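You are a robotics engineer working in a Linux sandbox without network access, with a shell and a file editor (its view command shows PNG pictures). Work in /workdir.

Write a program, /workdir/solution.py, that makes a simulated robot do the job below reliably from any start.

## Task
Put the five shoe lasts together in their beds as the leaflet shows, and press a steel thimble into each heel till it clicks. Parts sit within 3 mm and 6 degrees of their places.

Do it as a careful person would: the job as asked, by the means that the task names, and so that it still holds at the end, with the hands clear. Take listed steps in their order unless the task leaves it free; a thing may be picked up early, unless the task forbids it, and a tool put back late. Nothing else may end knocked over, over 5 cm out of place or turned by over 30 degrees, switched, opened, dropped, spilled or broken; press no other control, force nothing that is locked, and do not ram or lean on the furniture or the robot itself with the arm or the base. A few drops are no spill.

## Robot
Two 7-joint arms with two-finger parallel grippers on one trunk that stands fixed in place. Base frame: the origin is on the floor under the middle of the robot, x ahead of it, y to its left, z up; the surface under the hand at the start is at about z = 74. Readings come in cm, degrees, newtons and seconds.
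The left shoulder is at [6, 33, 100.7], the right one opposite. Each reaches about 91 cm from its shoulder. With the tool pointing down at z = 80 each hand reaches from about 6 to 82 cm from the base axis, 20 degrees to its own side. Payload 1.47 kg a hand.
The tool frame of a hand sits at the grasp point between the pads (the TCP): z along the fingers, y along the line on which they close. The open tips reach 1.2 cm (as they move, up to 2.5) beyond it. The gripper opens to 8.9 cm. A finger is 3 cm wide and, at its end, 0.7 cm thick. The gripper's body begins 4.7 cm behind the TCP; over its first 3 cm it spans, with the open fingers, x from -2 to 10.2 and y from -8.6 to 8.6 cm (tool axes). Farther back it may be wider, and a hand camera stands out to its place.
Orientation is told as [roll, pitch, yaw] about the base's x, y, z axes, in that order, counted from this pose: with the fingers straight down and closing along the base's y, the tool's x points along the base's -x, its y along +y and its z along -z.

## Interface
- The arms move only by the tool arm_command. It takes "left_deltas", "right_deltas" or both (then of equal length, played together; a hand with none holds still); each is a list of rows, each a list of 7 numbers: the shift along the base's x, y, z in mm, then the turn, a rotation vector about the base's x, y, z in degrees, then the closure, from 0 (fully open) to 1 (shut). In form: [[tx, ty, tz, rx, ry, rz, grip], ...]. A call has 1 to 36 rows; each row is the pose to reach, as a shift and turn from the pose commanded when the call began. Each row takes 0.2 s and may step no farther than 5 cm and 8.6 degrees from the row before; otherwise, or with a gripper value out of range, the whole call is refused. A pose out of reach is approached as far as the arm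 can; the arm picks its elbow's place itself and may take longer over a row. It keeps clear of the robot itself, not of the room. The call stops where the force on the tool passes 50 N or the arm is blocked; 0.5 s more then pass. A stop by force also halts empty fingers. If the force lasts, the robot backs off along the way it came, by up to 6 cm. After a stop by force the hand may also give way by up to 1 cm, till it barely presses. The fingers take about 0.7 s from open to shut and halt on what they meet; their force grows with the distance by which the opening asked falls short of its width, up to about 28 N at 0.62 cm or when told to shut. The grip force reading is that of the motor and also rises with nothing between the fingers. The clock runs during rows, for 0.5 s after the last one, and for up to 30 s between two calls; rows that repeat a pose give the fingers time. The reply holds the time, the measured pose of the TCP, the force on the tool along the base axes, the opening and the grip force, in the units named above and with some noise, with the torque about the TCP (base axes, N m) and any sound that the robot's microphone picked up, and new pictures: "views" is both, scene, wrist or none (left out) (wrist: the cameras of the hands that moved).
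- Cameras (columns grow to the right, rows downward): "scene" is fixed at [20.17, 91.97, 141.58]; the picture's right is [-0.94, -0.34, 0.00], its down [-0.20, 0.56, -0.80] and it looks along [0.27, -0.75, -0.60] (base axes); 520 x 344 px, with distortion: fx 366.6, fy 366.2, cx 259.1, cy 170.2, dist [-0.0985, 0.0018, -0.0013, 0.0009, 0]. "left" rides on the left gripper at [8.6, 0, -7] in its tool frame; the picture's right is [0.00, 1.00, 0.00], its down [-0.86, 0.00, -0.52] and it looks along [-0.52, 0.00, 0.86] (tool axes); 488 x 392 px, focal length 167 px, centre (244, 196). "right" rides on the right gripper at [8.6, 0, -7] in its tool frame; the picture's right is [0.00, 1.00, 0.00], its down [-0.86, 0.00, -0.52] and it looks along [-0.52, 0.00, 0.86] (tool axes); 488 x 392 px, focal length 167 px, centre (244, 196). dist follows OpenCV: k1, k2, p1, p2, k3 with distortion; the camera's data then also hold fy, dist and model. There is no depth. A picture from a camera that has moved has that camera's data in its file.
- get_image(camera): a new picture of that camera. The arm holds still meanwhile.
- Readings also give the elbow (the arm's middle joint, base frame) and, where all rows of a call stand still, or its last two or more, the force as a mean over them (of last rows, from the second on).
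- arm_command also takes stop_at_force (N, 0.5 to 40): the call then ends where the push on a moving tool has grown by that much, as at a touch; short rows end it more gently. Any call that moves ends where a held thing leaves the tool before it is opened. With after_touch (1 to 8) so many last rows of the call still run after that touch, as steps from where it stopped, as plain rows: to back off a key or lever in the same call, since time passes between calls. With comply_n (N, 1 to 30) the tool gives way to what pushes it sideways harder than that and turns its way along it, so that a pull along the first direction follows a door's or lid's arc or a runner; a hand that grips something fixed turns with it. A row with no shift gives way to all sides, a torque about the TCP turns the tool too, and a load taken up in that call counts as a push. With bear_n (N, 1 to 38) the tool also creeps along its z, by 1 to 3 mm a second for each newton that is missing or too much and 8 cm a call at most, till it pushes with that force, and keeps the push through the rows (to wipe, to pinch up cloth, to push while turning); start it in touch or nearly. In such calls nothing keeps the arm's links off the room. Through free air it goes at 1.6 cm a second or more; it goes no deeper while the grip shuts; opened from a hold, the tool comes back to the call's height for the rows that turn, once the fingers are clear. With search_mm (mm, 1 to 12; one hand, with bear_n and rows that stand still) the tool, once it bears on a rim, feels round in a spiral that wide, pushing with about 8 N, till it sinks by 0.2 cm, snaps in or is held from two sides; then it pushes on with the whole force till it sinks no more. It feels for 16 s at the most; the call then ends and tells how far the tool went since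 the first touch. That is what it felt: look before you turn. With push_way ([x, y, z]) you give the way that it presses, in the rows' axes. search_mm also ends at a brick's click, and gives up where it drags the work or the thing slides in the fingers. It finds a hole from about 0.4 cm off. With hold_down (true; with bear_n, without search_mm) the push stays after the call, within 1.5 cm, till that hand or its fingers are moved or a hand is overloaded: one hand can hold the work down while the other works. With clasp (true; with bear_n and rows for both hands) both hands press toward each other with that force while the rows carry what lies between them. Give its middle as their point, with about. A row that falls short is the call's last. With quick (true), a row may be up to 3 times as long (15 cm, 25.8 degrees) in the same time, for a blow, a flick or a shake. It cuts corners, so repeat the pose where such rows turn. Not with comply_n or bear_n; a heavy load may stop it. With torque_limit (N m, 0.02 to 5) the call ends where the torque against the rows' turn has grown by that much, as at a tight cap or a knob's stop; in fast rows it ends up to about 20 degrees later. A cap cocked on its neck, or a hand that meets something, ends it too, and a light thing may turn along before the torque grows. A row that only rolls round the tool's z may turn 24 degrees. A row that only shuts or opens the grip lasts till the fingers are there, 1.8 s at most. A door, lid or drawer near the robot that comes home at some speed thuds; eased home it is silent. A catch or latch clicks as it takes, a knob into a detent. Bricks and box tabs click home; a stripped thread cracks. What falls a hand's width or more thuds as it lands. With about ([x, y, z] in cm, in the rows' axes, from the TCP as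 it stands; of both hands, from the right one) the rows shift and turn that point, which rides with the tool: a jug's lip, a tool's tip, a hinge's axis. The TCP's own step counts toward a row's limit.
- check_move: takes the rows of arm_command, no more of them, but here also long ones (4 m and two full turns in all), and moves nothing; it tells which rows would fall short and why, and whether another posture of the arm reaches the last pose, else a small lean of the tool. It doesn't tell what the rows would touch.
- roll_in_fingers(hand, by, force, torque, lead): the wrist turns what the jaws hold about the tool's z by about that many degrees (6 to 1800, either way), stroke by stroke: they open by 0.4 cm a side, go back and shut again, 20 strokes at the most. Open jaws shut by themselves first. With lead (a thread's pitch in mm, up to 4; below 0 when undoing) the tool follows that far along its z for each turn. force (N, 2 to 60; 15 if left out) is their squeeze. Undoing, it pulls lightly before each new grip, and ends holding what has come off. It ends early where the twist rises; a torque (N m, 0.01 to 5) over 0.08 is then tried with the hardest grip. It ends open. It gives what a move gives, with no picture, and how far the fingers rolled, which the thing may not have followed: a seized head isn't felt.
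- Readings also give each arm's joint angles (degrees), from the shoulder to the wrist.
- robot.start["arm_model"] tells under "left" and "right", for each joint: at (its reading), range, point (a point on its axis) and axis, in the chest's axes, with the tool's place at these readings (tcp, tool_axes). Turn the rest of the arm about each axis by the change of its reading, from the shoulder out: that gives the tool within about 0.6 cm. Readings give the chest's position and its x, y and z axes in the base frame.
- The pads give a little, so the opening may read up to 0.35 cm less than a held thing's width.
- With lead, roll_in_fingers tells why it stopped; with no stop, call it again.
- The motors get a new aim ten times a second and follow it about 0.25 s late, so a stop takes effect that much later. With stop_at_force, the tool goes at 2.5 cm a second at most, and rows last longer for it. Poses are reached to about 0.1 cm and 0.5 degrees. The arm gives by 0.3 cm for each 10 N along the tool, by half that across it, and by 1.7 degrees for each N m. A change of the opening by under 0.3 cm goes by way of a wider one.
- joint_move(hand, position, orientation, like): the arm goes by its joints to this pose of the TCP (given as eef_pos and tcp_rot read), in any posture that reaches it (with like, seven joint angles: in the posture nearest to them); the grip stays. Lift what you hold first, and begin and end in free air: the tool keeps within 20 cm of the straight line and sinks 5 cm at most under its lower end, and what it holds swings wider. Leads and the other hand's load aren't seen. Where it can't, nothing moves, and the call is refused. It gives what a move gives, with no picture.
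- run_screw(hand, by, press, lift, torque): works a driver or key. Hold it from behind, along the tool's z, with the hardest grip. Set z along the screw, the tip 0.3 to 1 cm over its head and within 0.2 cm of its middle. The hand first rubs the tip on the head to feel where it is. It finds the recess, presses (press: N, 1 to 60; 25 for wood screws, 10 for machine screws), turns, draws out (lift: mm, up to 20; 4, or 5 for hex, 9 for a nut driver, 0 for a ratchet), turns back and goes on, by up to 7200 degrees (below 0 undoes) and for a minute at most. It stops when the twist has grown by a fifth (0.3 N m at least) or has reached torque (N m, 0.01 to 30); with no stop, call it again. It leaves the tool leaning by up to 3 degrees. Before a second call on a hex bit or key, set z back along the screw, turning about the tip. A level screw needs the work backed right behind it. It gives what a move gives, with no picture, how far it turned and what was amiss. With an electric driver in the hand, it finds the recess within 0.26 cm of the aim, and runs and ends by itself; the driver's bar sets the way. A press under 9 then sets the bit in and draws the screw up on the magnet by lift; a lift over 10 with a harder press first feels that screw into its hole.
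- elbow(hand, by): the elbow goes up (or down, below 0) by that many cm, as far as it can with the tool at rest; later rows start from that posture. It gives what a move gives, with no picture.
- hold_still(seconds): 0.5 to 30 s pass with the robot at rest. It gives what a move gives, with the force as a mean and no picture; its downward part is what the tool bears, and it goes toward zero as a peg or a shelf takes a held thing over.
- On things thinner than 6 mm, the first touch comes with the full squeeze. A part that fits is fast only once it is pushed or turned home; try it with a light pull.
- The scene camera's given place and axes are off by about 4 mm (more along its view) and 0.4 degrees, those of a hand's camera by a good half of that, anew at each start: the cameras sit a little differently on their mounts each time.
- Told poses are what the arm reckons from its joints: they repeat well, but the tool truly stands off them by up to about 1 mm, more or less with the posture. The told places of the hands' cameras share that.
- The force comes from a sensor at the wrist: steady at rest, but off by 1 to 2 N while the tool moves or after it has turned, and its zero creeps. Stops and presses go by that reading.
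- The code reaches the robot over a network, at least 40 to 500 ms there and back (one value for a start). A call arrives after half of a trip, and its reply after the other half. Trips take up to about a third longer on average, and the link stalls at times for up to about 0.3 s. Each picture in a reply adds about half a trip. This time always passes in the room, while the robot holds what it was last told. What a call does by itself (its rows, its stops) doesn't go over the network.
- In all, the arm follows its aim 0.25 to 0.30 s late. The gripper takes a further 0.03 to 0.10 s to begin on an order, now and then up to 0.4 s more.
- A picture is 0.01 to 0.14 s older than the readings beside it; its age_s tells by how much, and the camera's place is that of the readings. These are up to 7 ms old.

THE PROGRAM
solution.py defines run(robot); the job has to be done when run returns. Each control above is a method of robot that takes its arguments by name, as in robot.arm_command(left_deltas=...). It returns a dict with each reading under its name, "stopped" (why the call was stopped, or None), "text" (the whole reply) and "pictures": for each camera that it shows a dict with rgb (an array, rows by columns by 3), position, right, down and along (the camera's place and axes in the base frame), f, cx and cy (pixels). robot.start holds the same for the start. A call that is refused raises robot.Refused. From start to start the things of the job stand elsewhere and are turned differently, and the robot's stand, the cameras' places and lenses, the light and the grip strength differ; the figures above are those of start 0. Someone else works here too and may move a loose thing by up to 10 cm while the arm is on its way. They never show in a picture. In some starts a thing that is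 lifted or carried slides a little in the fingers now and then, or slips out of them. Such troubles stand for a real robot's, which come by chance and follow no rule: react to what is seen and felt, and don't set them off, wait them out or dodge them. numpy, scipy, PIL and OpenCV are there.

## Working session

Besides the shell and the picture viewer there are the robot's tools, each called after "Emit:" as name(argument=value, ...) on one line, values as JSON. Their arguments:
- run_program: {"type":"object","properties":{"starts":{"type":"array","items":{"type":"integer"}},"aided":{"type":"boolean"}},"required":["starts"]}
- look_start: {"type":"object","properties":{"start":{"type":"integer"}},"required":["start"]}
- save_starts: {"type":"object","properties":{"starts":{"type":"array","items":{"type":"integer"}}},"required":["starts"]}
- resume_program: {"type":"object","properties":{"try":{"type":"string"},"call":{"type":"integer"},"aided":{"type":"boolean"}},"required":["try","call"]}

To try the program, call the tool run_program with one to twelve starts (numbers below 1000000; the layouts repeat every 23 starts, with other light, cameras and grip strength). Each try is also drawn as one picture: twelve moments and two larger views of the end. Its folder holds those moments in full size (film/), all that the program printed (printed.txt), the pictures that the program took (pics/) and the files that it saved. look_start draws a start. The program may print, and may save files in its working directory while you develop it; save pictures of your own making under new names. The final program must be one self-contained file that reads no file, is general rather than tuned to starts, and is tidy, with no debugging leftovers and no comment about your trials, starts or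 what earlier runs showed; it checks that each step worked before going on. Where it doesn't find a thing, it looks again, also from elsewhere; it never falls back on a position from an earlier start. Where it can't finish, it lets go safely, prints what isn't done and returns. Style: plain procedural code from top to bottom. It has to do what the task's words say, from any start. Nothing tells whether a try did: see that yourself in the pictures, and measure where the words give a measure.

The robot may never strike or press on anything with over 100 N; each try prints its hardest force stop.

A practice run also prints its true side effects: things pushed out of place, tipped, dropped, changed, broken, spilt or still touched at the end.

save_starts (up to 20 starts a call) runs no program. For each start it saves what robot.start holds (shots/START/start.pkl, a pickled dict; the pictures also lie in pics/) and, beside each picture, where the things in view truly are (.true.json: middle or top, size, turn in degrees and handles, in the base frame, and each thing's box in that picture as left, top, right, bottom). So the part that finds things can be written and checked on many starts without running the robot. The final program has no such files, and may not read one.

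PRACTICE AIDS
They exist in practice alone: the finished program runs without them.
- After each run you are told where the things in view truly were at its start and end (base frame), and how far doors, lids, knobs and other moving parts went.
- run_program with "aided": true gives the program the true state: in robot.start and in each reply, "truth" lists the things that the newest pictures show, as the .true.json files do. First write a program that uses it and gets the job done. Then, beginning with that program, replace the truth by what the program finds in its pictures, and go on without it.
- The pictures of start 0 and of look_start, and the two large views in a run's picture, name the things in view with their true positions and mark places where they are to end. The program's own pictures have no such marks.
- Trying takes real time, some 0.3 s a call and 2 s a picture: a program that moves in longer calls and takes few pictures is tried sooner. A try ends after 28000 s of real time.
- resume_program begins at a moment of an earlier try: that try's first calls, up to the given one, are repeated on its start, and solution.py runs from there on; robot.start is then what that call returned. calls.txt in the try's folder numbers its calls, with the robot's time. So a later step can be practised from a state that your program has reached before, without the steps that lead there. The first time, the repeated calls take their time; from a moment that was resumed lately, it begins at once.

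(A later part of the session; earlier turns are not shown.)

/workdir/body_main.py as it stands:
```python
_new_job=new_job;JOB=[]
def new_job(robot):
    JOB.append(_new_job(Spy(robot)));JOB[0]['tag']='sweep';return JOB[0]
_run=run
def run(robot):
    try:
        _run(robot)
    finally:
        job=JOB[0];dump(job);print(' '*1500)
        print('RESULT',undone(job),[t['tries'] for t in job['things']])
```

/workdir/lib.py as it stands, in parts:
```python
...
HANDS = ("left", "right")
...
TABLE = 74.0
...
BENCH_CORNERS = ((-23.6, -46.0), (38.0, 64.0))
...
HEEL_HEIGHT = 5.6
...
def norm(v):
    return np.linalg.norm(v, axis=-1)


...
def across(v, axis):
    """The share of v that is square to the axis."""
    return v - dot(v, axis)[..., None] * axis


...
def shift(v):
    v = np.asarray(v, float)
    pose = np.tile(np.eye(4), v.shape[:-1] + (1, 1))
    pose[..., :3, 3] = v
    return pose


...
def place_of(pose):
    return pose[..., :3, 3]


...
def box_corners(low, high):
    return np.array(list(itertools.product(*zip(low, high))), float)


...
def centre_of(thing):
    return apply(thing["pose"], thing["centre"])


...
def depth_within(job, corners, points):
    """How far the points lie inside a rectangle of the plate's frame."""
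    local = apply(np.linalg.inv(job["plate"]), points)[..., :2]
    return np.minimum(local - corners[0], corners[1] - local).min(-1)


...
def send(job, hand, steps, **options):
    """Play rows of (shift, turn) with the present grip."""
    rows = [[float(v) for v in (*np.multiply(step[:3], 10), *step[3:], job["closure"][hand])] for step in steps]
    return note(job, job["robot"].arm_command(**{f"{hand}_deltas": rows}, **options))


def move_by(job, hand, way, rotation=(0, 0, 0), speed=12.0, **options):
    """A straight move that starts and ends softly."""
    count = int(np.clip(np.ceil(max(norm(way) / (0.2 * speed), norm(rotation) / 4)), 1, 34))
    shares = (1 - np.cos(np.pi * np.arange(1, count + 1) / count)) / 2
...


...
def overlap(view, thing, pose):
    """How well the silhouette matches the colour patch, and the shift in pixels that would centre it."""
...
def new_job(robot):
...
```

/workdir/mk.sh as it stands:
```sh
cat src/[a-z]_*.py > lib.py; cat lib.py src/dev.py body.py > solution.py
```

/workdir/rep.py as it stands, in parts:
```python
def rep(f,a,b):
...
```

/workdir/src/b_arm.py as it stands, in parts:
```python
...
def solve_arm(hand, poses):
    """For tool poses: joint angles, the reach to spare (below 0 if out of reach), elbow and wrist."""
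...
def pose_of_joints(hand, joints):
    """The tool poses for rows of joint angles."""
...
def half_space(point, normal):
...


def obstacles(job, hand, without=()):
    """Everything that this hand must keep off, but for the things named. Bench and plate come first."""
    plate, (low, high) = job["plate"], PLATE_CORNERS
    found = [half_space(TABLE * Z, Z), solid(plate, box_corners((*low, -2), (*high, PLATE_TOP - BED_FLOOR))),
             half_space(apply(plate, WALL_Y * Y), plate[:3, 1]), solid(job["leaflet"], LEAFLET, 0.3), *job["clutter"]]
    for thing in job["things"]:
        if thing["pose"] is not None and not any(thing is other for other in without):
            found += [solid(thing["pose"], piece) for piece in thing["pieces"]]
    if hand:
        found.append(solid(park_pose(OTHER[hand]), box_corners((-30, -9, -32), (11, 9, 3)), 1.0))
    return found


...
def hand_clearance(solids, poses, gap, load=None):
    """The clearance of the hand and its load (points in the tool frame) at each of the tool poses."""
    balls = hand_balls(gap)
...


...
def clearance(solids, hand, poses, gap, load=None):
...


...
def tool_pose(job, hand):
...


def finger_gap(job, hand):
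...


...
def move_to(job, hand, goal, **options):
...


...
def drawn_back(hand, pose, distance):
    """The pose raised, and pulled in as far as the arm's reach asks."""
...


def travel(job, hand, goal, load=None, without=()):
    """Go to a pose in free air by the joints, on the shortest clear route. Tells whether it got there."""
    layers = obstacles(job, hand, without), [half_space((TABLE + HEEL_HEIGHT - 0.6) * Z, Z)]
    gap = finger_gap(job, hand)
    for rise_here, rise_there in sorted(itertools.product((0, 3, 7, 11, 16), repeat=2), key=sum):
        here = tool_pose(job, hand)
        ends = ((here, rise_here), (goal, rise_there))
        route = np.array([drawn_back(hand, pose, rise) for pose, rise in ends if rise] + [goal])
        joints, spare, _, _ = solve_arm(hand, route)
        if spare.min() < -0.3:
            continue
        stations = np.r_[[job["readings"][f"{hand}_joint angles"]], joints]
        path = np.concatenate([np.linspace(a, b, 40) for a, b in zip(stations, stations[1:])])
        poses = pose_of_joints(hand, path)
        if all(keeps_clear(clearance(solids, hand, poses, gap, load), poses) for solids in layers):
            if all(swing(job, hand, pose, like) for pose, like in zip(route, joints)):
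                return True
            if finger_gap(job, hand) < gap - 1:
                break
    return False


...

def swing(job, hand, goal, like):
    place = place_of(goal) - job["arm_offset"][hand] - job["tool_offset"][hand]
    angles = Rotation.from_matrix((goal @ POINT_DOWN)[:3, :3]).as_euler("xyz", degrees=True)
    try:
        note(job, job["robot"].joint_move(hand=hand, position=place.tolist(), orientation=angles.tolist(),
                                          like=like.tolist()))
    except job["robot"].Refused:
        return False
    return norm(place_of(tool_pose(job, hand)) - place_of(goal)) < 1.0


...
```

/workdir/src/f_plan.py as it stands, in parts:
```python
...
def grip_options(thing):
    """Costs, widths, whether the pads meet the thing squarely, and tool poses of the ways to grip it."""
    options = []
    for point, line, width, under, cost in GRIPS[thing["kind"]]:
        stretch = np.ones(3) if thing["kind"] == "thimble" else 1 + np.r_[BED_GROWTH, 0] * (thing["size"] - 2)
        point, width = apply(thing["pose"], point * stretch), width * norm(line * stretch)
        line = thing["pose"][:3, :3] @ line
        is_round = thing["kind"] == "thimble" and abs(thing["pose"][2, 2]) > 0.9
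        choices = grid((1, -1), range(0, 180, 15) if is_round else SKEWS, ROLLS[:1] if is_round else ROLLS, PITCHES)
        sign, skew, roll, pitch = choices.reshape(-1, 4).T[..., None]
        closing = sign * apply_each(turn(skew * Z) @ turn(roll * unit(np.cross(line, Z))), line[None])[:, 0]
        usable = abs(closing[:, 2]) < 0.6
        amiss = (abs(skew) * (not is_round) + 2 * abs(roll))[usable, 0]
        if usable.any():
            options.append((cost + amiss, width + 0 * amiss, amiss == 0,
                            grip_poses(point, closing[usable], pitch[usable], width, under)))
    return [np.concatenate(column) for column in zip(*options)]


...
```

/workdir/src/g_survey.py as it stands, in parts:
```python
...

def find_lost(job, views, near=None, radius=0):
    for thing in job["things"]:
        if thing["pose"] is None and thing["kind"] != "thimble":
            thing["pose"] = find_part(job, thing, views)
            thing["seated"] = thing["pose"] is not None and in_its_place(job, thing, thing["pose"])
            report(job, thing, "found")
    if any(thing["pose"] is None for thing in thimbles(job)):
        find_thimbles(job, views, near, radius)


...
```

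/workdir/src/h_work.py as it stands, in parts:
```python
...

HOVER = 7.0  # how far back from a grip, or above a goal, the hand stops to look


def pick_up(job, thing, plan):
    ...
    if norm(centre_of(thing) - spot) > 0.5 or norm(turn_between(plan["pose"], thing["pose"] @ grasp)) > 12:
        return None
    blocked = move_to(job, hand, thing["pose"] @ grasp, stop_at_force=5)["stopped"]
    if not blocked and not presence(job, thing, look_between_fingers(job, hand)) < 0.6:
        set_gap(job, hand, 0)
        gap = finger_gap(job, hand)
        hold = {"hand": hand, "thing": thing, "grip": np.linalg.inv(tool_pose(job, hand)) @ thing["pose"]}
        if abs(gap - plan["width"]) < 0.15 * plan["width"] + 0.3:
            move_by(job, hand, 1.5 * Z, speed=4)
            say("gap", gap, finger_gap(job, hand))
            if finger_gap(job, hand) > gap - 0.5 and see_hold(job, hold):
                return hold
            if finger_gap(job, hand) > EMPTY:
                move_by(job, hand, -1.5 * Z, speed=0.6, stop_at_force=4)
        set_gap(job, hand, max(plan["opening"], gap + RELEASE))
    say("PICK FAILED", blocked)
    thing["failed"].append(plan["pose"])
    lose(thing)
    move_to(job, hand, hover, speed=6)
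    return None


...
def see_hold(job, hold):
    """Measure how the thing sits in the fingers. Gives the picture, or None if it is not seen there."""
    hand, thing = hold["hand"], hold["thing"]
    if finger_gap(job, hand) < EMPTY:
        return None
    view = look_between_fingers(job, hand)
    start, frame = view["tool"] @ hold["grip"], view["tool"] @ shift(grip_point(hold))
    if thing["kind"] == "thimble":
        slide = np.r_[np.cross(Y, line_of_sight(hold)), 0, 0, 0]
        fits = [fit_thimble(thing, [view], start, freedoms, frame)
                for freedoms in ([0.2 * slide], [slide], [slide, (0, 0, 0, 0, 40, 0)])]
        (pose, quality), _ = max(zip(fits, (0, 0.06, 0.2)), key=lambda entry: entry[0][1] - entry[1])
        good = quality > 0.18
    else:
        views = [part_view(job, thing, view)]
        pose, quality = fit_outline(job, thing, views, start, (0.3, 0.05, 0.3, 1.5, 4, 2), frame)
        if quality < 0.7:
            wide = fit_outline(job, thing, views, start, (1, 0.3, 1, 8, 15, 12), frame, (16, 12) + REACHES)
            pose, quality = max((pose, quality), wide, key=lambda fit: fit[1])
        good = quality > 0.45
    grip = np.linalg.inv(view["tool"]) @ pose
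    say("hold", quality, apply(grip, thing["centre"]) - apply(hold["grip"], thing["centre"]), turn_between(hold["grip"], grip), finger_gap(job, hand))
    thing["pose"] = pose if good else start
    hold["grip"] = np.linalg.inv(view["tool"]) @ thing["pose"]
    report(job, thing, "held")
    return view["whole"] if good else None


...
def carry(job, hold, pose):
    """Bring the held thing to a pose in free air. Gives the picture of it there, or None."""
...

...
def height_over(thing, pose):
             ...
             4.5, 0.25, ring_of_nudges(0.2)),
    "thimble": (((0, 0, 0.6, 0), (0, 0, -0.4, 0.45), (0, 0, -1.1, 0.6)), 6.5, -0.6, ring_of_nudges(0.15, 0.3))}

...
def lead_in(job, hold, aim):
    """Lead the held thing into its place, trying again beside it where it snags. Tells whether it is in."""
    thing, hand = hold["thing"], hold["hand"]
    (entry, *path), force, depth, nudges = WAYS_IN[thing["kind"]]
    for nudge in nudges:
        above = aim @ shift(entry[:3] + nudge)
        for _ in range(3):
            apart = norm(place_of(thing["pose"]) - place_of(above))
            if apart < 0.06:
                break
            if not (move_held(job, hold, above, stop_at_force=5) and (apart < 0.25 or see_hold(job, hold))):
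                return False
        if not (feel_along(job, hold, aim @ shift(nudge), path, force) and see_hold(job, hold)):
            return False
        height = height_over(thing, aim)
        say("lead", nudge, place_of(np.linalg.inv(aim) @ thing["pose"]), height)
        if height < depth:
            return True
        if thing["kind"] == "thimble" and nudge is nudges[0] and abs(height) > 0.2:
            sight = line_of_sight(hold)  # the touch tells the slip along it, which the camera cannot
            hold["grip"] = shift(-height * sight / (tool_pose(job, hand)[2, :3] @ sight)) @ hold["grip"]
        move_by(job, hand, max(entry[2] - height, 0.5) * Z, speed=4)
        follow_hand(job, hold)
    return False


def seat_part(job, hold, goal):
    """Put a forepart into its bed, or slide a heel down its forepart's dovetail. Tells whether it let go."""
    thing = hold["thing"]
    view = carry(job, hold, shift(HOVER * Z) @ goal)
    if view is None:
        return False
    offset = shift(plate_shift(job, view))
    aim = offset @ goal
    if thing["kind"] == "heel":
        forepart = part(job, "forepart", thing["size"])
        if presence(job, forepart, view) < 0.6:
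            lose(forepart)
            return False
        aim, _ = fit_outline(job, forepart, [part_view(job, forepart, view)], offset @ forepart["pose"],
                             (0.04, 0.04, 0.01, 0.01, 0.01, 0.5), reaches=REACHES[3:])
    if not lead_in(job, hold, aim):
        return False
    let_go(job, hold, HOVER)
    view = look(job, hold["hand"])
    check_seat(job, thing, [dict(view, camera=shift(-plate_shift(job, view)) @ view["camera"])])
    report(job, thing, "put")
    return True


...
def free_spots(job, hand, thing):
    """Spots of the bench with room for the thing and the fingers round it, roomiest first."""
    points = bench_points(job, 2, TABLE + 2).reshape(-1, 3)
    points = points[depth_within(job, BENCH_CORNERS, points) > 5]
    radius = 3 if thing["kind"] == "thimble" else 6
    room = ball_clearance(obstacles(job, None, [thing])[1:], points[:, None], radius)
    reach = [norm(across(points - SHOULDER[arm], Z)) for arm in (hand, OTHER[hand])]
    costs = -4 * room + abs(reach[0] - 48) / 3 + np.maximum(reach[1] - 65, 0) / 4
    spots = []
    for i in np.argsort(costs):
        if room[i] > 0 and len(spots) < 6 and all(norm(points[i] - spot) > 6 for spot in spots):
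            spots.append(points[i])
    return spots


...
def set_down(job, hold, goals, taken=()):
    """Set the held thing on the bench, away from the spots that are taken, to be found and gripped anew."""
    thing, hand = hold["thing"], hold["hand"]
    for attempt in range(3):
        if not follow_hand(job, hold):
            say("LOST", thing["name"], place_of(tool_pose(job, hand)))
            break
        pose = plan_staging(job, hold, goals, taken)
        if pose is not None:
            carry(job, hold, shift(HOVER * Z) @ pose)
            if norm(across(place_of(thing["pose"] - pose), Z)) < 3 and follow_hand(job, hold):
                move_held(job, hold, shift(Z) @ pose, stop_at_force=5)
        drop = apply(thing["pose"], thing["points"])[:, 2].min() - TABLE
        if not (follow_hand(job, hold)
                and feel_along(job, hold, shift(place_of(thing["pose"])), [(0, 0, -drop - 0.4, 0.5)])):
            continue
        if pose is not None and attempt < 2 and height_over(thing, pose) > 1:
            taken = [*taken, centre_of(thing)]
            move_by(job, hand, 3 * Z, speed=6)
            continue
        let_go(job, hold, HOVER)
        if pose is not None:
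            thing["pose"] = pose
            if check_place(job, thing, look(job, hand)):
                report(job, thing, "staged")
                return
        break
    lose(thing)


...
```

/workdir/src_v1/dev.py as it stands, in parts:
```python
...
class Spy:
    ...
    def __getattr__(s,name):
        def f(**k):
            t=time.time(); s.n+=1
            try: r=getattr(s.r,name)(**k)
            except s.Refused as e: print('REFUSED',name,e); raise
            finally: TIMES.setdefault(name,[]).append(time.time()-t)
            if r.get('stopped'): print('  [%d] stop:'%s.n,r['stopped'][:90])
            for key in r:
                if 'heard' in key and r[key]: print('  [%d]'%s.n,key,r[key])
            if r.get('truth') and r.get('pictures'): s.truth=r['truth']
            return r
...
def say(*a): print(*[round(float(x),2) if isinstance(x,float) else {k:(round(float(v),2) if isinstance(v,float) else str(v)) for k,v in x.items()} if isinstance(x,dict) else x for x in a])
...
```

View /workdir/v/a.png

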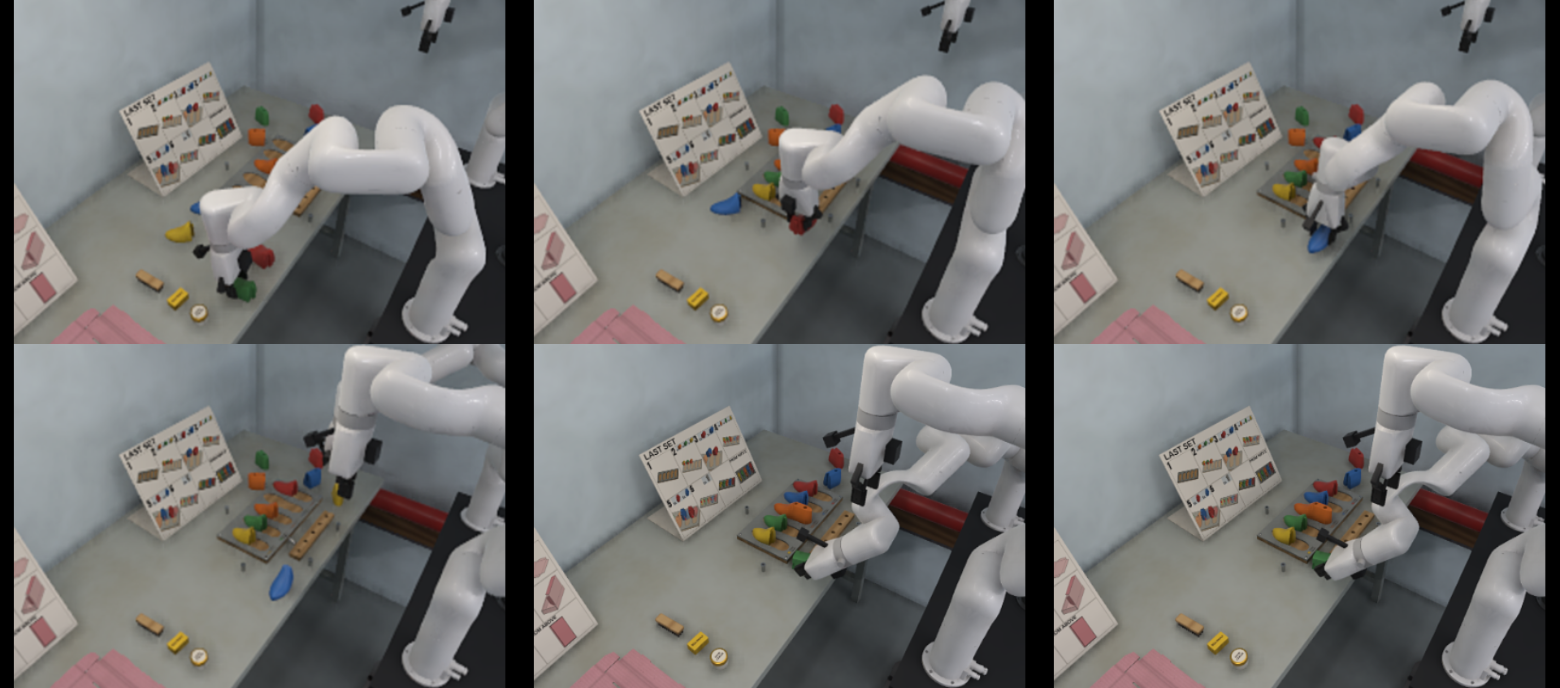

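```bash
cd /workdir && cat > body.py <<'EOF'
def run(robot):
    job=new_job(Spy(robot));job['closure']['right']=1.0
    def p():
        r=job['readings'];print([r['right_'+k] for k in('eef_pos','contact_force','ft_torque','finger_gap','finger_force')])
    p()
    for k in range(13):
        move_by(job,'right',-0.45*Z,speed=0.8);p()
EOF
sh mk.sh
```

```text
(no output)
```

Emit:
resume_program(try="013_start5", call=374, aided=true)

```text
start 5: the program ran to its end; ended at 706 s after 13 calls; force stops 0; side effects: last heel22 is still touched; picture: runs/017_start5/film.png
truly, at the start (base frame, cm): yellow last forepart middle [76.7, 47.5, 76.7], turned -52.0 degrees; yellow last heel middle [53.6, -13.7, 76.8], turned -149.0 degrees; green last forepart middle [54.9, 27.7, 76.7], turned -132.0 degrees; green last heel middle [89.3, -17.1, 76.8], turned -115.0 degrees; orange last forepart middle [53.5, 51.5, 76.7], turned 172.0 degrees; orange last heel middle [83.5, -3.8, 76.8], turned 118.0 degrees; blue last forepart middle [77.3, 34.3, 76.7], turned -46.0 degrees; blue last heel middle [66.1, -18.0, 76.8], turned -21.0 degrees; red last forepart middle [53.1, 39.7, 76.7], turned -105.0 degrees; red last heel middle [71.2, -31.0, 76.8], turned -125.0 degrees; steel thimble middle [83.4, 15.1, 75.4], turned 56.0 degrees; steel thimble middle [63.0, 33.6, 75.4], turned 173.0 degrees; steel thimble middle [46.8, 0.5, 75.4], turned -108.0 degrees; steel thimble middle [56.6, 14.6, 74.7], turned 78.0 degrees; steel thimble middle [47.0, 20.2, 75.4], turned -3.0 degrees; thimble block middle [52.5, 8.0, 74.8], turned -90.0 degrees
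truly, at the end (base frame, cm): yellow last forepart middle [70.8, 22.8, 77.9], turned -90.0 degrees; yellow last heel middle [53.6, -13.7, 76.8], turned -149.0 degrees; green last forepart middle [71.2, 15.4, 77.9], turned -90.0 degrees; green last heel middle [49.9, 32.0, 77.8], turned -89.0 degrees; orange last forepart middle [71.8, 8.1, 77.9], turned -90.0 degrees; orange last heel middle [64.4, 8.2, 78.0], turned -90.0 degrees; blue last forepart middle [72.2, 0.6, 77.9], turned -89.0 degrees; blue last heel middle [66.1, -18.0, 76.8], turned -21.0 degrees; red last forepart middle [72.7, -6.8, 77.9], turned -90.0 degrees; red last heel middle [71.2, -31.0, 76.8], turned -125.0 degrees; steel thimble middle [83.4, 15.1, 75.4], turned 56.0 degrees; steel thimble middle [63.0, 33.6, 75.4], turned 173.0 degrees; steel thimble middle [46.8, 0.5, 75.4], turned -108.0 degrees; steel thimble middle [56.6, 14.6, 74.7], turned 78.0 degrees; steel thimble middle [47.0, 20.2, 75.4], turned -3.0 degrees; thimble block middle [52.5, 8.0, 74.8], turned -90.0 degrees
[[50.0, 31.82, 84.36], [0.4, 0.0, -0.9], [-0.01, 0.03, 0.0], 4.22, 27.8]
[[50.05, 31.81, 83.93], [0.6, -0.1, -0.6], [0.01, 0.1, 0.01], 4.22, 28.1]
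[[50.05, 31.83, 83.47], [-0.1, 0.1, -0.9], [-0.01, 0.0, 0.0], 4.22, 27.8]
[[50.06, 31.81, 83.03], [-0.2, 0.2, -1.0], [-0.02, -0.04, -0.03], 4.22, 27.3]
[[50.09, 31.84, 82.55], [0.0, 0.2, -0.7], [-0.02, 0.0, -0.03], 4.22, 28.0]
[[50.08, 31.85, 82.17], [0.0, 0.0, -0.8], [0.01, 0.03, -0.02], 4.22, 27.9]
[[50.08, 31.83, 81.65], [0.0, 0.0, -0.7], [-0.01, 0.03, -0.01], 4.22, 27.9]
[[50.04, 31.88, 81.21], [-0.4, 0.1, -1.2], [-0.01, -0.07, -0.02], 4.22, 28.1]
[[50.05, 31.89, 80.75], [0.2, 0.1, -1.0], [0.0, 0.02, 0.0], 4.22, 27.7]
[[50.07, 31.87, 80.34], [0.1, 0.1, -1.2], [0.0, -0.01, -0.01], 4.22, 27.5]
[[50.05, 31.84, 79.85], [0.3, -0.1, -0.8], [0.02, 0.06, 0.03], 4.22, 27.0]
[[50.08, 31.82, 79.4], [0.3, -0.5, -0.9], [0.05, 0.05, 0.04], 4.22, 27.1]
[[50.1, 31.83, 78.94], [0.0, -0.2, -0.9], [0.03, 0.0, 0.03], 4.22, 27.6]
[[50.03, 31.81, 78.45], [0.2, 0.1, -0.8], [0.0, 0.02, -0.02], 4.22, 27.4]
```

```bash
cd /workdir && cat > body.py <<'EOF'
def run(robot):
    job=new_job(Spy(robot));job['closure']['right']=1.0
    def p():
        r=job['readings'];print([r['right_'+k] for k in('eef_pos','tcp_rot','contact_force','ft_torque','finger_gap','joint angles')])
    p();robot.get_image(camera='right')
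    for k in range(3):
        r=send(job,'right',np.outer(np.linspace(0,5,28)[1:],[0,0,-1,0,0,0]),stop_at_force=3.5);p();print(r['stopped'])
        move_by(job,'right',(84.4-job['readings']['right_eef_pos'][2])*Z,speed=6);p()
EOF
sh mk.sh
```

```text
(no output)
```

Emit:
resume_program(try="013_start5", call=374, aided=true)

```text
start 5: the program ran to its end; ended at 708 s after 7 calls; force stops 0; side effects: last heel22 is still touched; picture: runs/018_start5/film.png
truly, at the start (base frame, cm): yellow last forepart middle [76.7, 47.5, 76.7], turned -52.0 degrees; yellow last heel middle [53.6, -13.7, 76.8], turned -149.0 degrees; green last forepart middle [54.9, 27.7, 76.7], turned -132.0 degrees; green last heel middle [89.3, -17.1, 76.8], turned -115.0 degrees; orange last forepart middle [53.5, 51.5, 76.7], turned 172.0 degrees; orange last heel middle [83.5, -3.8, 76.8], turned 118.0 degrees; blue last forepart middle [77.3, 34.3, 76.7], turned -46.0 degrees; blue last heel middle [66.1, -18.0, 76.8], turned -21.0 degrees; red last forepart middle [53.1, 39.7, 76.7], turned -105.0 degrees; red last heel middle [71.2, -31.0, 76.8], turned -125.0 degrees; steel thimble middle [83.4, 15.1, 75.4], turned 56.0 degrees; steel thimble middle [63.0, 33.6, 75.4], turned 173.0 degrees; steel thimble middle [46.8, 0.5, 75.4], turned -108.0 degrees; steel thimble middle [56.6, 14.6, 74.7], turned 78.0 degrees; steel thimble middle [47.0, 20.2, 75.4], turned -3.0 degrees; thimble block middle [52.5, 8.0, 74.8], turned -90.0 degrees
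truly, at the end (base frame, cm): yellow last forepart middle [70.8, 22.8, 77.9], turned -90.0 degrees; yellow last heel middle [53.6, -13.7, 76.8], turned -149.0 degrees; green last forepart middle [71.2, 15.4, 77.9], turned -90.0 degrees; green last heel middle [49.9, 31.9, 83.8], turned -89.0 degrees; orange last forepart middle [71.8, 8.1, 77.9], turned -90.0 degrees; orange last heel middle [64.4, 8.2, 78.0], turned -90.0 degrees; blue last forepart middle [72.2, 0.6, 77.9], turned -89.0 degrees; blue last heel middle [66.1, -18.0, 76.8], turned -21.0 degrees; red last forepart middle [72.7, -6.8, 77.9], turned -90.0 degrees; red last heel middle [71.2, -31.0, 76.8], turned -125.0 degrees; steel thimble middle [83.4, 15.1, 75.4], turned 56.0 degrees; steel thimble middle [63.0, 33.6, 75.4], turned 173.0 degrees; steel thimble middle [46.8, 0.5, 75.4], turned -108.0 degrees; steel thimble middle [56.6, 14.6, 74.7], turned 78.0 degrees; steel thimble middle [47.0, 20.2, 75.4], turned -3.0 degrees; thimble block middle [52.5, 8.0, 74.8], turned -90.0 degrees
[[50.0, 31.82, 84.36], [0.8, 45.4, -170.1], [0.4, 0.0, -0.9], [-0.01, 0.03, 0.0], 4.22, [62.9, 58.0, 0.3, 61.5, -55.2, 45.0, 88.8]]
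[[50.09, 31.82, 79.35], [0.7, 45.3, -170.1], [-0.5, -0.2, -0.8], [0.01, -0.02, 0.01], 4.22, [63.4, 63.4, -1.4, 59.6, -56.4, 42.2, 92.2]]
None
[[50.04, 31.87, 84.44], [0.7, 45.3, -170.1], [-0.1, -0.3, -0.8], [0.03, 0.02, 0.03], 4.22, [63.1, 58.0, -0.1, 61.3, -54.6, 44.9, 88.4]]
[[50.05, 31.79, 79.44], [0.7, 45.3, -170.1], [0.0, -0.1, -1.3], [0.0, -0.04, 0.03], 4.22, [63.7, 63.2, -1.9, 59.9, -56.0, 42.0, 92.1]]
None
[[50.05, 31.84, 84.38], [0.7, 45.3, -170.1], [0.0, 0.0, -1.0], [-0.01, -0.01, 0.01], 4.22, [63.4, 58.1, -0.7, 61.4, -54.1, 44.6, 88.4]]
[[50.04, 31.8, 79.34], [0.7, 45.3, -170.1], [0.0, -0.2, -0.8], [0.03, 0.03, 0.03], 4.22, [64.0, 63.3, -2.4, 59.9, -55.5, 41.7, 92.0]]
None
[[50.05, 31.82, 84.42], [0.7, 45.3, -170.1], [0.3, 0.1, -1.0], [-0.02, 0.03, 0.0], 4.22, [63.6, 57.9, -1.2, 61.6, -53.6, 44.4, 88.2]]
```

```bash
cd /workdir && cp body_main.py body.py && cat > e1.py <<'EOF'
from rep import rep
def cut(f,a,b,new=''):
    s=open('src/'+f).read();i=s.index(a);j=s.index(b,i) if b else len(s)
    open('src/'+f,'w').write(s[:i]+new+s[j:])
cut('b_arm.py','def travel','def swing','''def routes(job, hand, goal, load, without):
    """Yields routes of poses to the goal, lowest first: by how much they lack room, the poses and their joints."""
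    solids, tall_things = obstacles(job, hand, without), [half_space((TABLE + HEEL_HEIGHT - 0.6) * Z, Z)]
    here, gap = tool_pose(job, hand), finger_gap(job, hand)
    for rises in sorted(itertools.product((0, 3, 7, 11, 16), repeat=2), key=sum):
        route = np.array([drawn_back(hand, pose, rise) for pose, rise in zip((here, goal), rises) if rise] + [goal])
        joints, spare, _, _ = solve_arm(hand, route)
        if spare.min() > -0.3:
            stations = np.r_[[job["readings"][f"{hand}_joint angles"]], joints]
            poses = pose_of_joints(hand, np.concatenate([np.linspace(a, b, 50) for a, b in zip(stations, stations[1:])]))
            yield max(lack_of_room(clearance(solids, hand, poses, gap, load), poses, 0.8),
                      lack_of_room(clearance(tall_things, hand, poses, gap, load), poses, 0.4)), route, joints


def lack_of_room(room, poses, slope):
    """By how much a path falls short of room. It may have less only as it rises from its start or sinks to its end."""
    needs = [room[end] - 0.3 + slope * norm(across(place_of(poses) - place_of(poses[end]), Z)) for end in (0, -1)]
    return (np.minimum(np.minimum(*needs), 1.5) - room).max()


def travel(job, hand, goal, load=None, without=()):
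    """Go to a pose in free air by the joints, on the lowest clear route. Tells whether it got there."""
    gap = finger_gap(job, hand)
    for _ in range(3):
        least, stations = 1.0, []
        for lack, route, joints in routes(job, hand, goal, load, without):
            if lack < least:
                least, stations = lack, list(zip(route, joints))
            if lack <= 0:
                break
        if least > 0: say("ROUTE", least, place_of(tool_pose(job, hand)), place_of(goal))
        if stations and all(swing(job, hand, *station) and finger_gap(job, hand) > gap - 1 for station in stations):
            return True
        if finger_gap(job, hand) < gap - 1:
            break
        move_to(job, hand, drawn_back(hand, tool_pose(job, hand), 3), stop_at_force=10)
    return False


''')
rep('b_arm.py','box_corners((-30, -9, -32), (11, 9, 3)), 1.0))','box_corners((-30, -9, -32), (11, 9, 18)), 1.0))')
rep('f_plan.py','options.append((cost + amiss,','options.append((float(cost) + amiss,')
rep('g_survey.py','''def find_lost(job, views, near=None, radius=0):
''','''def find_lost(job, views, near=None, radius=0):
    if not views:
        return
''')
rep('h_work.py','''            move_by(job, hand, 1.5 * Z, speed=4)
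''','''            move_by(job, hand, LIFT * Z, speed=4)
''')
rep('h_work.py','move_by(job, hand, -1.5 * Z, speed=0.6, stop_at_force=4)','move_by(job, hand, -LIFT * Z, speed=0.6, stop_at_force=4)')
rep('h_work.py','''the hand stops to look
''','''the hand stops to look
LIFT = 2.5  # how far a thing is lifted before its hold is checked
''')
rep('h_work.py','''        good = quality > 0.45
''','''        good = quality > 0.45 or (quality > 0.25 and overlap(views[0], thing, pose)[0] > 0.7)
''')
rep('h_work.py','''    view = carry(job, hold, shift(HOVER * Z) @ goal)
    if view is None:
''','''    view = carry(job, hold, shift(HOVER * Z) @ goal)
    if view is None or hand_clearance(obstacles(job, None, [thing]), (goal @ np.linalg.inv(hold["grip"]))[None],
                                      finger_gap(job, hold["hand"]))[0] < -0.15:
''')
rep('h_work.py','shift(-height * sight /','shift(-np.clip(height, -0.45, 0.45) * sight /')
rep('h_work.py','6.5, -0.6, ring','6.5, -0.7, ring')
rep('h_work.py','''    costs = -4 * room + abs(reach[0] - 48) / 3 + np.maximum(reach[1] - 65, 0) / 4
''','''    costs = (abs(reach[0] - 50) / 3 + np.maximum(reach[1] - 65, 0) / 4
             - 4 * room - np.minimum(depth_within(job, BENCH_CORNERS, points), 13))
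''')
rep('h_work.py','''    for attempt in range(3):
        if not follow_hand''','''    for attempt in range(7):
        if not follow_hand''')
rep('h_work.py','''        if pose is not None and attempt < 2 and height_over(thing, pose) > 1:
            taken = [*taken, centre_of(thing)]
            move_by(job, hand, 3 * Z, speed=6)
''','''        if pose is not None and attempt < 6 and height_over(thing, pose) > 0.8:
            say("BLOCKED", height_over(thing, pose))
            taken = [*taken, centre_of(thing)] if attempt % 2 else taken
            move_by(job, hand, LIFT * Z, speed=6)
''')
rep('dev.py','''print('  [%d] stop:'%s.n,r['stopped'][:90])''','''print('  [%d] stop:'%s.n,[r[h+'_eef_pos'] for h in HANDS if h+' hand' in r['stopped']],r['stopped'][8:90])''')
EOF
cat >> rep.py <<'EOF'

def cut(f,a,b,new=''):
    s=open('/workdir/src/'+f).read();i=s.index(a);j=s.index(b,i) if b else len(s)
    open('/workdir/src/'+f,'w').write(s[:i]+new+s[j:])
EOF
python e1.py && sh mk.sh && python -c "import solution"
```

```text
(no output)
```

Emit:
run_program(starts=[0,5], aided=true)

```text
start 0: the program ran to its end; ended at 1323 s after 1021 calls; force stops 0; side effects: none; picture: runs/019_start0/film.png
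truly, at the start (base frame, cm): yellow last forepart middle [74.2, 13.6, 76.7], turned -166.0 degrees; yellow last heel middle [64.8, -33.2, 76.8], turned 83.0 degrees; green last forepart middle [41.8, 48.5, 76.7], turned -148.0 degrees; green last heel middle [44.4, -25.2, 76.8], turned 121.0 degrees; orange last forepart middle [64.1, 49.5, 76.7], turned 71.0 degrees; orange last heel middle [80.5, -32.3, 76.8], turned 159.0 degrees; blue last forepart middle [57.4, 27.6, 76.7], turned -168.0 degrees; blue last heel middle [67.4, -21.8, 76.8], turned -171.0 degrees; red last forepart middle [60.2, 38.5, 76.7], turned -79.0 degrees; red last heel middle [53.8, -24.2, 76.8], turned 83.0 degrees; steel thimble middle [38.8, -1.5, 74.7], turned 96.0 degrees; steel thimble middle [39.2, 32.2, 75.4], turned 155.0 degrees; steel thimble middle [37.4, -6.0, 75.4], turned -29.0 degrees; steel thimble middle [40.2, 26.3, 75.4], turned -5.0 degrees; steel thimble middle [42.1, 15.9, 75.4], turned 168.0 degrees; thimble block middle [43.7, -2.5, 74.8], turned -88.0 degrees
truly, at the end (base frame, cm): yellow last forepart middle [61.0, 17.8, 77.9], turned -89.0 degrees; yellow last heel middle [54.2, 17.7, 78.0], turned -89.0 degrees; green last forepart middle [61.4, 10.4, 77.9], turned -89.0 degrees; green last heel middle [54.3, 10.4, 78.0], turned -90.0 degrees; orange last forepart middle [61.9, 3.0, 77.9], turned -90.0 degrees; orange last heel middle [54.4, 3.1, 78.0], turned -90.0 degrees; blue last forepart middle [62.2, -4.3, 77.9], turned -89.0 degrees; blue last heel middle [54.5, -4.4, 78.0], turned -89.0 degrees; red last forepart middle [62.6, -11.8, 77.9], turned -90.0 degrees; red last heel middle [54.5, -11.7, 78.0], turned -90.0 degrees; steel thimble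 middle [53.6, -11.8, 79.7], turned -70.0 degrees; steel thimble middle [53.9, 17.6, 79.7], turned -38.0 degrees; steel thimble middle [53.7, -4.5, 79.7], turned -12.0 degrees; steel thimble middle [53.8, 10.3, 79.7], turned 82.0 degrees; steel thimble middle [53.8, 3.0, 79.7], turned 22.0 degrees
ress 8 [ 0.03 -0.01  0.4 ] [-1.5, -0.8, 6.8]
seat orange forepart 3 1.0 [ 0.16  0.04 -0.14] [-0.12 -0.28 -0.53]
seat blue forepart 3 0.93 [ 0.07 -0.01  0.04] [0.12 1.14 1.55]
seat red forepart 3 0.95 [-0.04 -0.01  0.01] [ 0.84  1.01 -0.23]
seat orange heel 3 0.85 [0.05 0.02 0.  ] [-0.38  0.88  0.22]
seat blue heel 3 0.81 [ 0.01 -0.14  0.05] [-0.75 -0.12  0.79]
seat red heel 3 0.89 [-0.11 -0.02  0.03] [ 0.33 -0.17 -0.2 ]
seat yellow forepart 3 0.99 [ 0.21  0.03 -0.09] [-0.47 -0.23  1.12]
seat green forepart 3 0.97 [ 0.23 -0.03 -0.09] [-0.09  0.12  0.04]
seat orange forepart 3 0.93 [ 0.15 -0.   -0.05] [-0.08 -0.34 -0.05]
seat yellow heel 3 0.88 [ 0.14 -0.13 -0.03] [-0.63  0.57  1.51]
seat green heel 3 0.9 [ 0.08 -0.08  0.04] [ 0.11  0.62 -0.33]
seat orange heel 3 0.81 [0.11 0.02 0.05] [-0.11  0.38 -0.41]
All five lasts are together, with their thimbles.
{'joint_move': (121, 226), 'arm_command': (513, 918), 'get_image': (387, 323)}
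                                                                                                                                                                                                                                                                                                                                                                                                                                                                                                                                                                                                                                                                                                                                                                                                                                                                                                                                                                                                                                                                                                                                                                                                                                                                                                                                                                                                                                                                                                                                                            
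RESULT [] [1, 2, 2, 1, 9, 1, 1, 1, 1, 2, 1, 1, 1, 2, 1]

start 5: the program ran to its end; ended at 1003 s after 527 calls; force stops 0; side effects: none; picture: runs/019_start5/film.png
truly, at the start (base frame, cm): yellow last forepart middle [76.7, 47.5, 76.7], turned -52.0 degrees; yellow last heel middle [53.6, -13.7, 76.8], turned -149.0 degrees; green last forepart middle [54.9, 27.7, 76.7], turned -132.0 degrees; green last heel middle [89.3, -17.1, 76.8], turned -115.0 degrees; orange last forepart middle [53.5, 51.5, 76.7], turned 172.0 degrees; orange last heel middle [83.5, -3.8, 76.8], turned 118.0 degrees; blue last forepart middle [77.3, 34.3, 76.7], turned -46.0 degrees; blue last heel middle [66.1, -18.0, 76.8], turned -21.0 degrees; red last forepart middle [53.1, 39.7, 76.7], turned -105.0 degrees; red last heel middle [71.2, -31.0, 76.8], turned -125.0 degrees; steel thimble middle [83.4, 15.1, 75.4], turned 56.0 degrees; steel thimble middle [63.0, 33.6, 75.4], turned 173.0 degrees; steel thimble middle [46.8, 0.5, 75.4], turned -108.0 degrees; steel thimble middle [56.6, 14.6, 74.7], turned 78.0 degrees; steel thimble middle [47.0, 20.2, 75.4], turned -3.0 degrees; thimble block middle [52.5, 8.0, 74.8], turned -90.0 degrees
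truly, at the end (base frame, cm): yellow last forepart middle [71.0, 22.8, 77.9], turned -89.0 degrees; yellow last heel middle [64.2, 22.8, 78.0], turned -89.0 degrees; green last forepart middle [71.4, 15.4, 77.9], turned -89.0 degrees; green last heel middle [64.3, 15.5, 78.0], turned -89.0 degrees; orange last forepart middle [71.8, 8.0, 77.9], turned -90.0 degrees; orange last heel middle [64.4, 8.1, 78.0], turned -90.0 degrees; blue last forepart middle [72.4, 0.6, 77.9], turned -89.0 degrees; blue last heel middle [64.6, 0.6, 78.0], turned -89.0 degrees; red last forepart middle [72.7, -6.8, 77.9], turned -89.0 degrees; red last heel middle [64.6, -6.8, 78.0], turned -89.0 degrees; steel thimble middle [63.8, 8.0, 79.7], turned -54.0 degrees; steel thimble middle [63.8, 0.5, 79.7], turned 142.0 degrees; steel thimble middle [56.6, 14.7, 74.7], turned 88.0 degrees; steel thimble middle [63.8, 15.4, 79.7], turned -12.0 degrees
]
seat orange forepart 3 1.0 [ 0.13 -0.01 -0.04] [ 0.14  0.26 -0.3 ]
seat blue forepart 3 0.94 [ 0.24 -0.06  0.01] [-0.39  0.73  0.95]
seat red forepart 3 0.98 [0.01 0.03 0.  ] [-1.05  0.01  0.94]
seat orange heel 3 0.99 [ 0.03  0.02 -0.02] [-0.51  0.66  0.73]
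seat blue heel 3 0.93 [ 0.14 -0.17  0.02] [-0.65 -0.46  0.15]
seat red heel 3 0.86 [ 0.01 -0.07  0.02] [-0.29  0.49  0.68]
seat yellow forepart 3 0.96 [ 0.17  0.02 -0.02] [-0.5  -0.06  0.84]
seat green forepart 3 0.92 [ 0.25  0.08 -0.1 ] [0.19 0.13 0.19]
seat orange forepart 3 0.97 [ 0.14  0.02 -0.1 ] [ 0.13 -0.21 -0.24]
seat yellow heel 3 0.92 [ 0.08 -0.06 -0.01] [-0.58  0.2   0.54]
seat green heel 3 0.9 [ 0.11  0.01 -0.02] [-0.24 -0.03  0.34]
seat orange heel 3 0.9 [0.07 0.02 0.03] [-0.12 -0.12 -0.61]
Not done: no thimble has clicked into the red heel
{'joint_move': (108, 223), 'arm_command': (246, 539), 'get_image': (173, 179)}
                                                                                                                                                                                                                                                                                                                                                                                                                                                                                                                                                                                                                                                                                                                                                                                                                                                                                                                                                                                                                                                                                                                                                                                                                                                                                                                                                                                                                                                                                                                                                            
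RESULT ['no thimble has clicked into the red heel'] [1, 1, 1, 1, 2, 1, 2, 2, 1, 1, 1, 1, 1, 1, 14]
```

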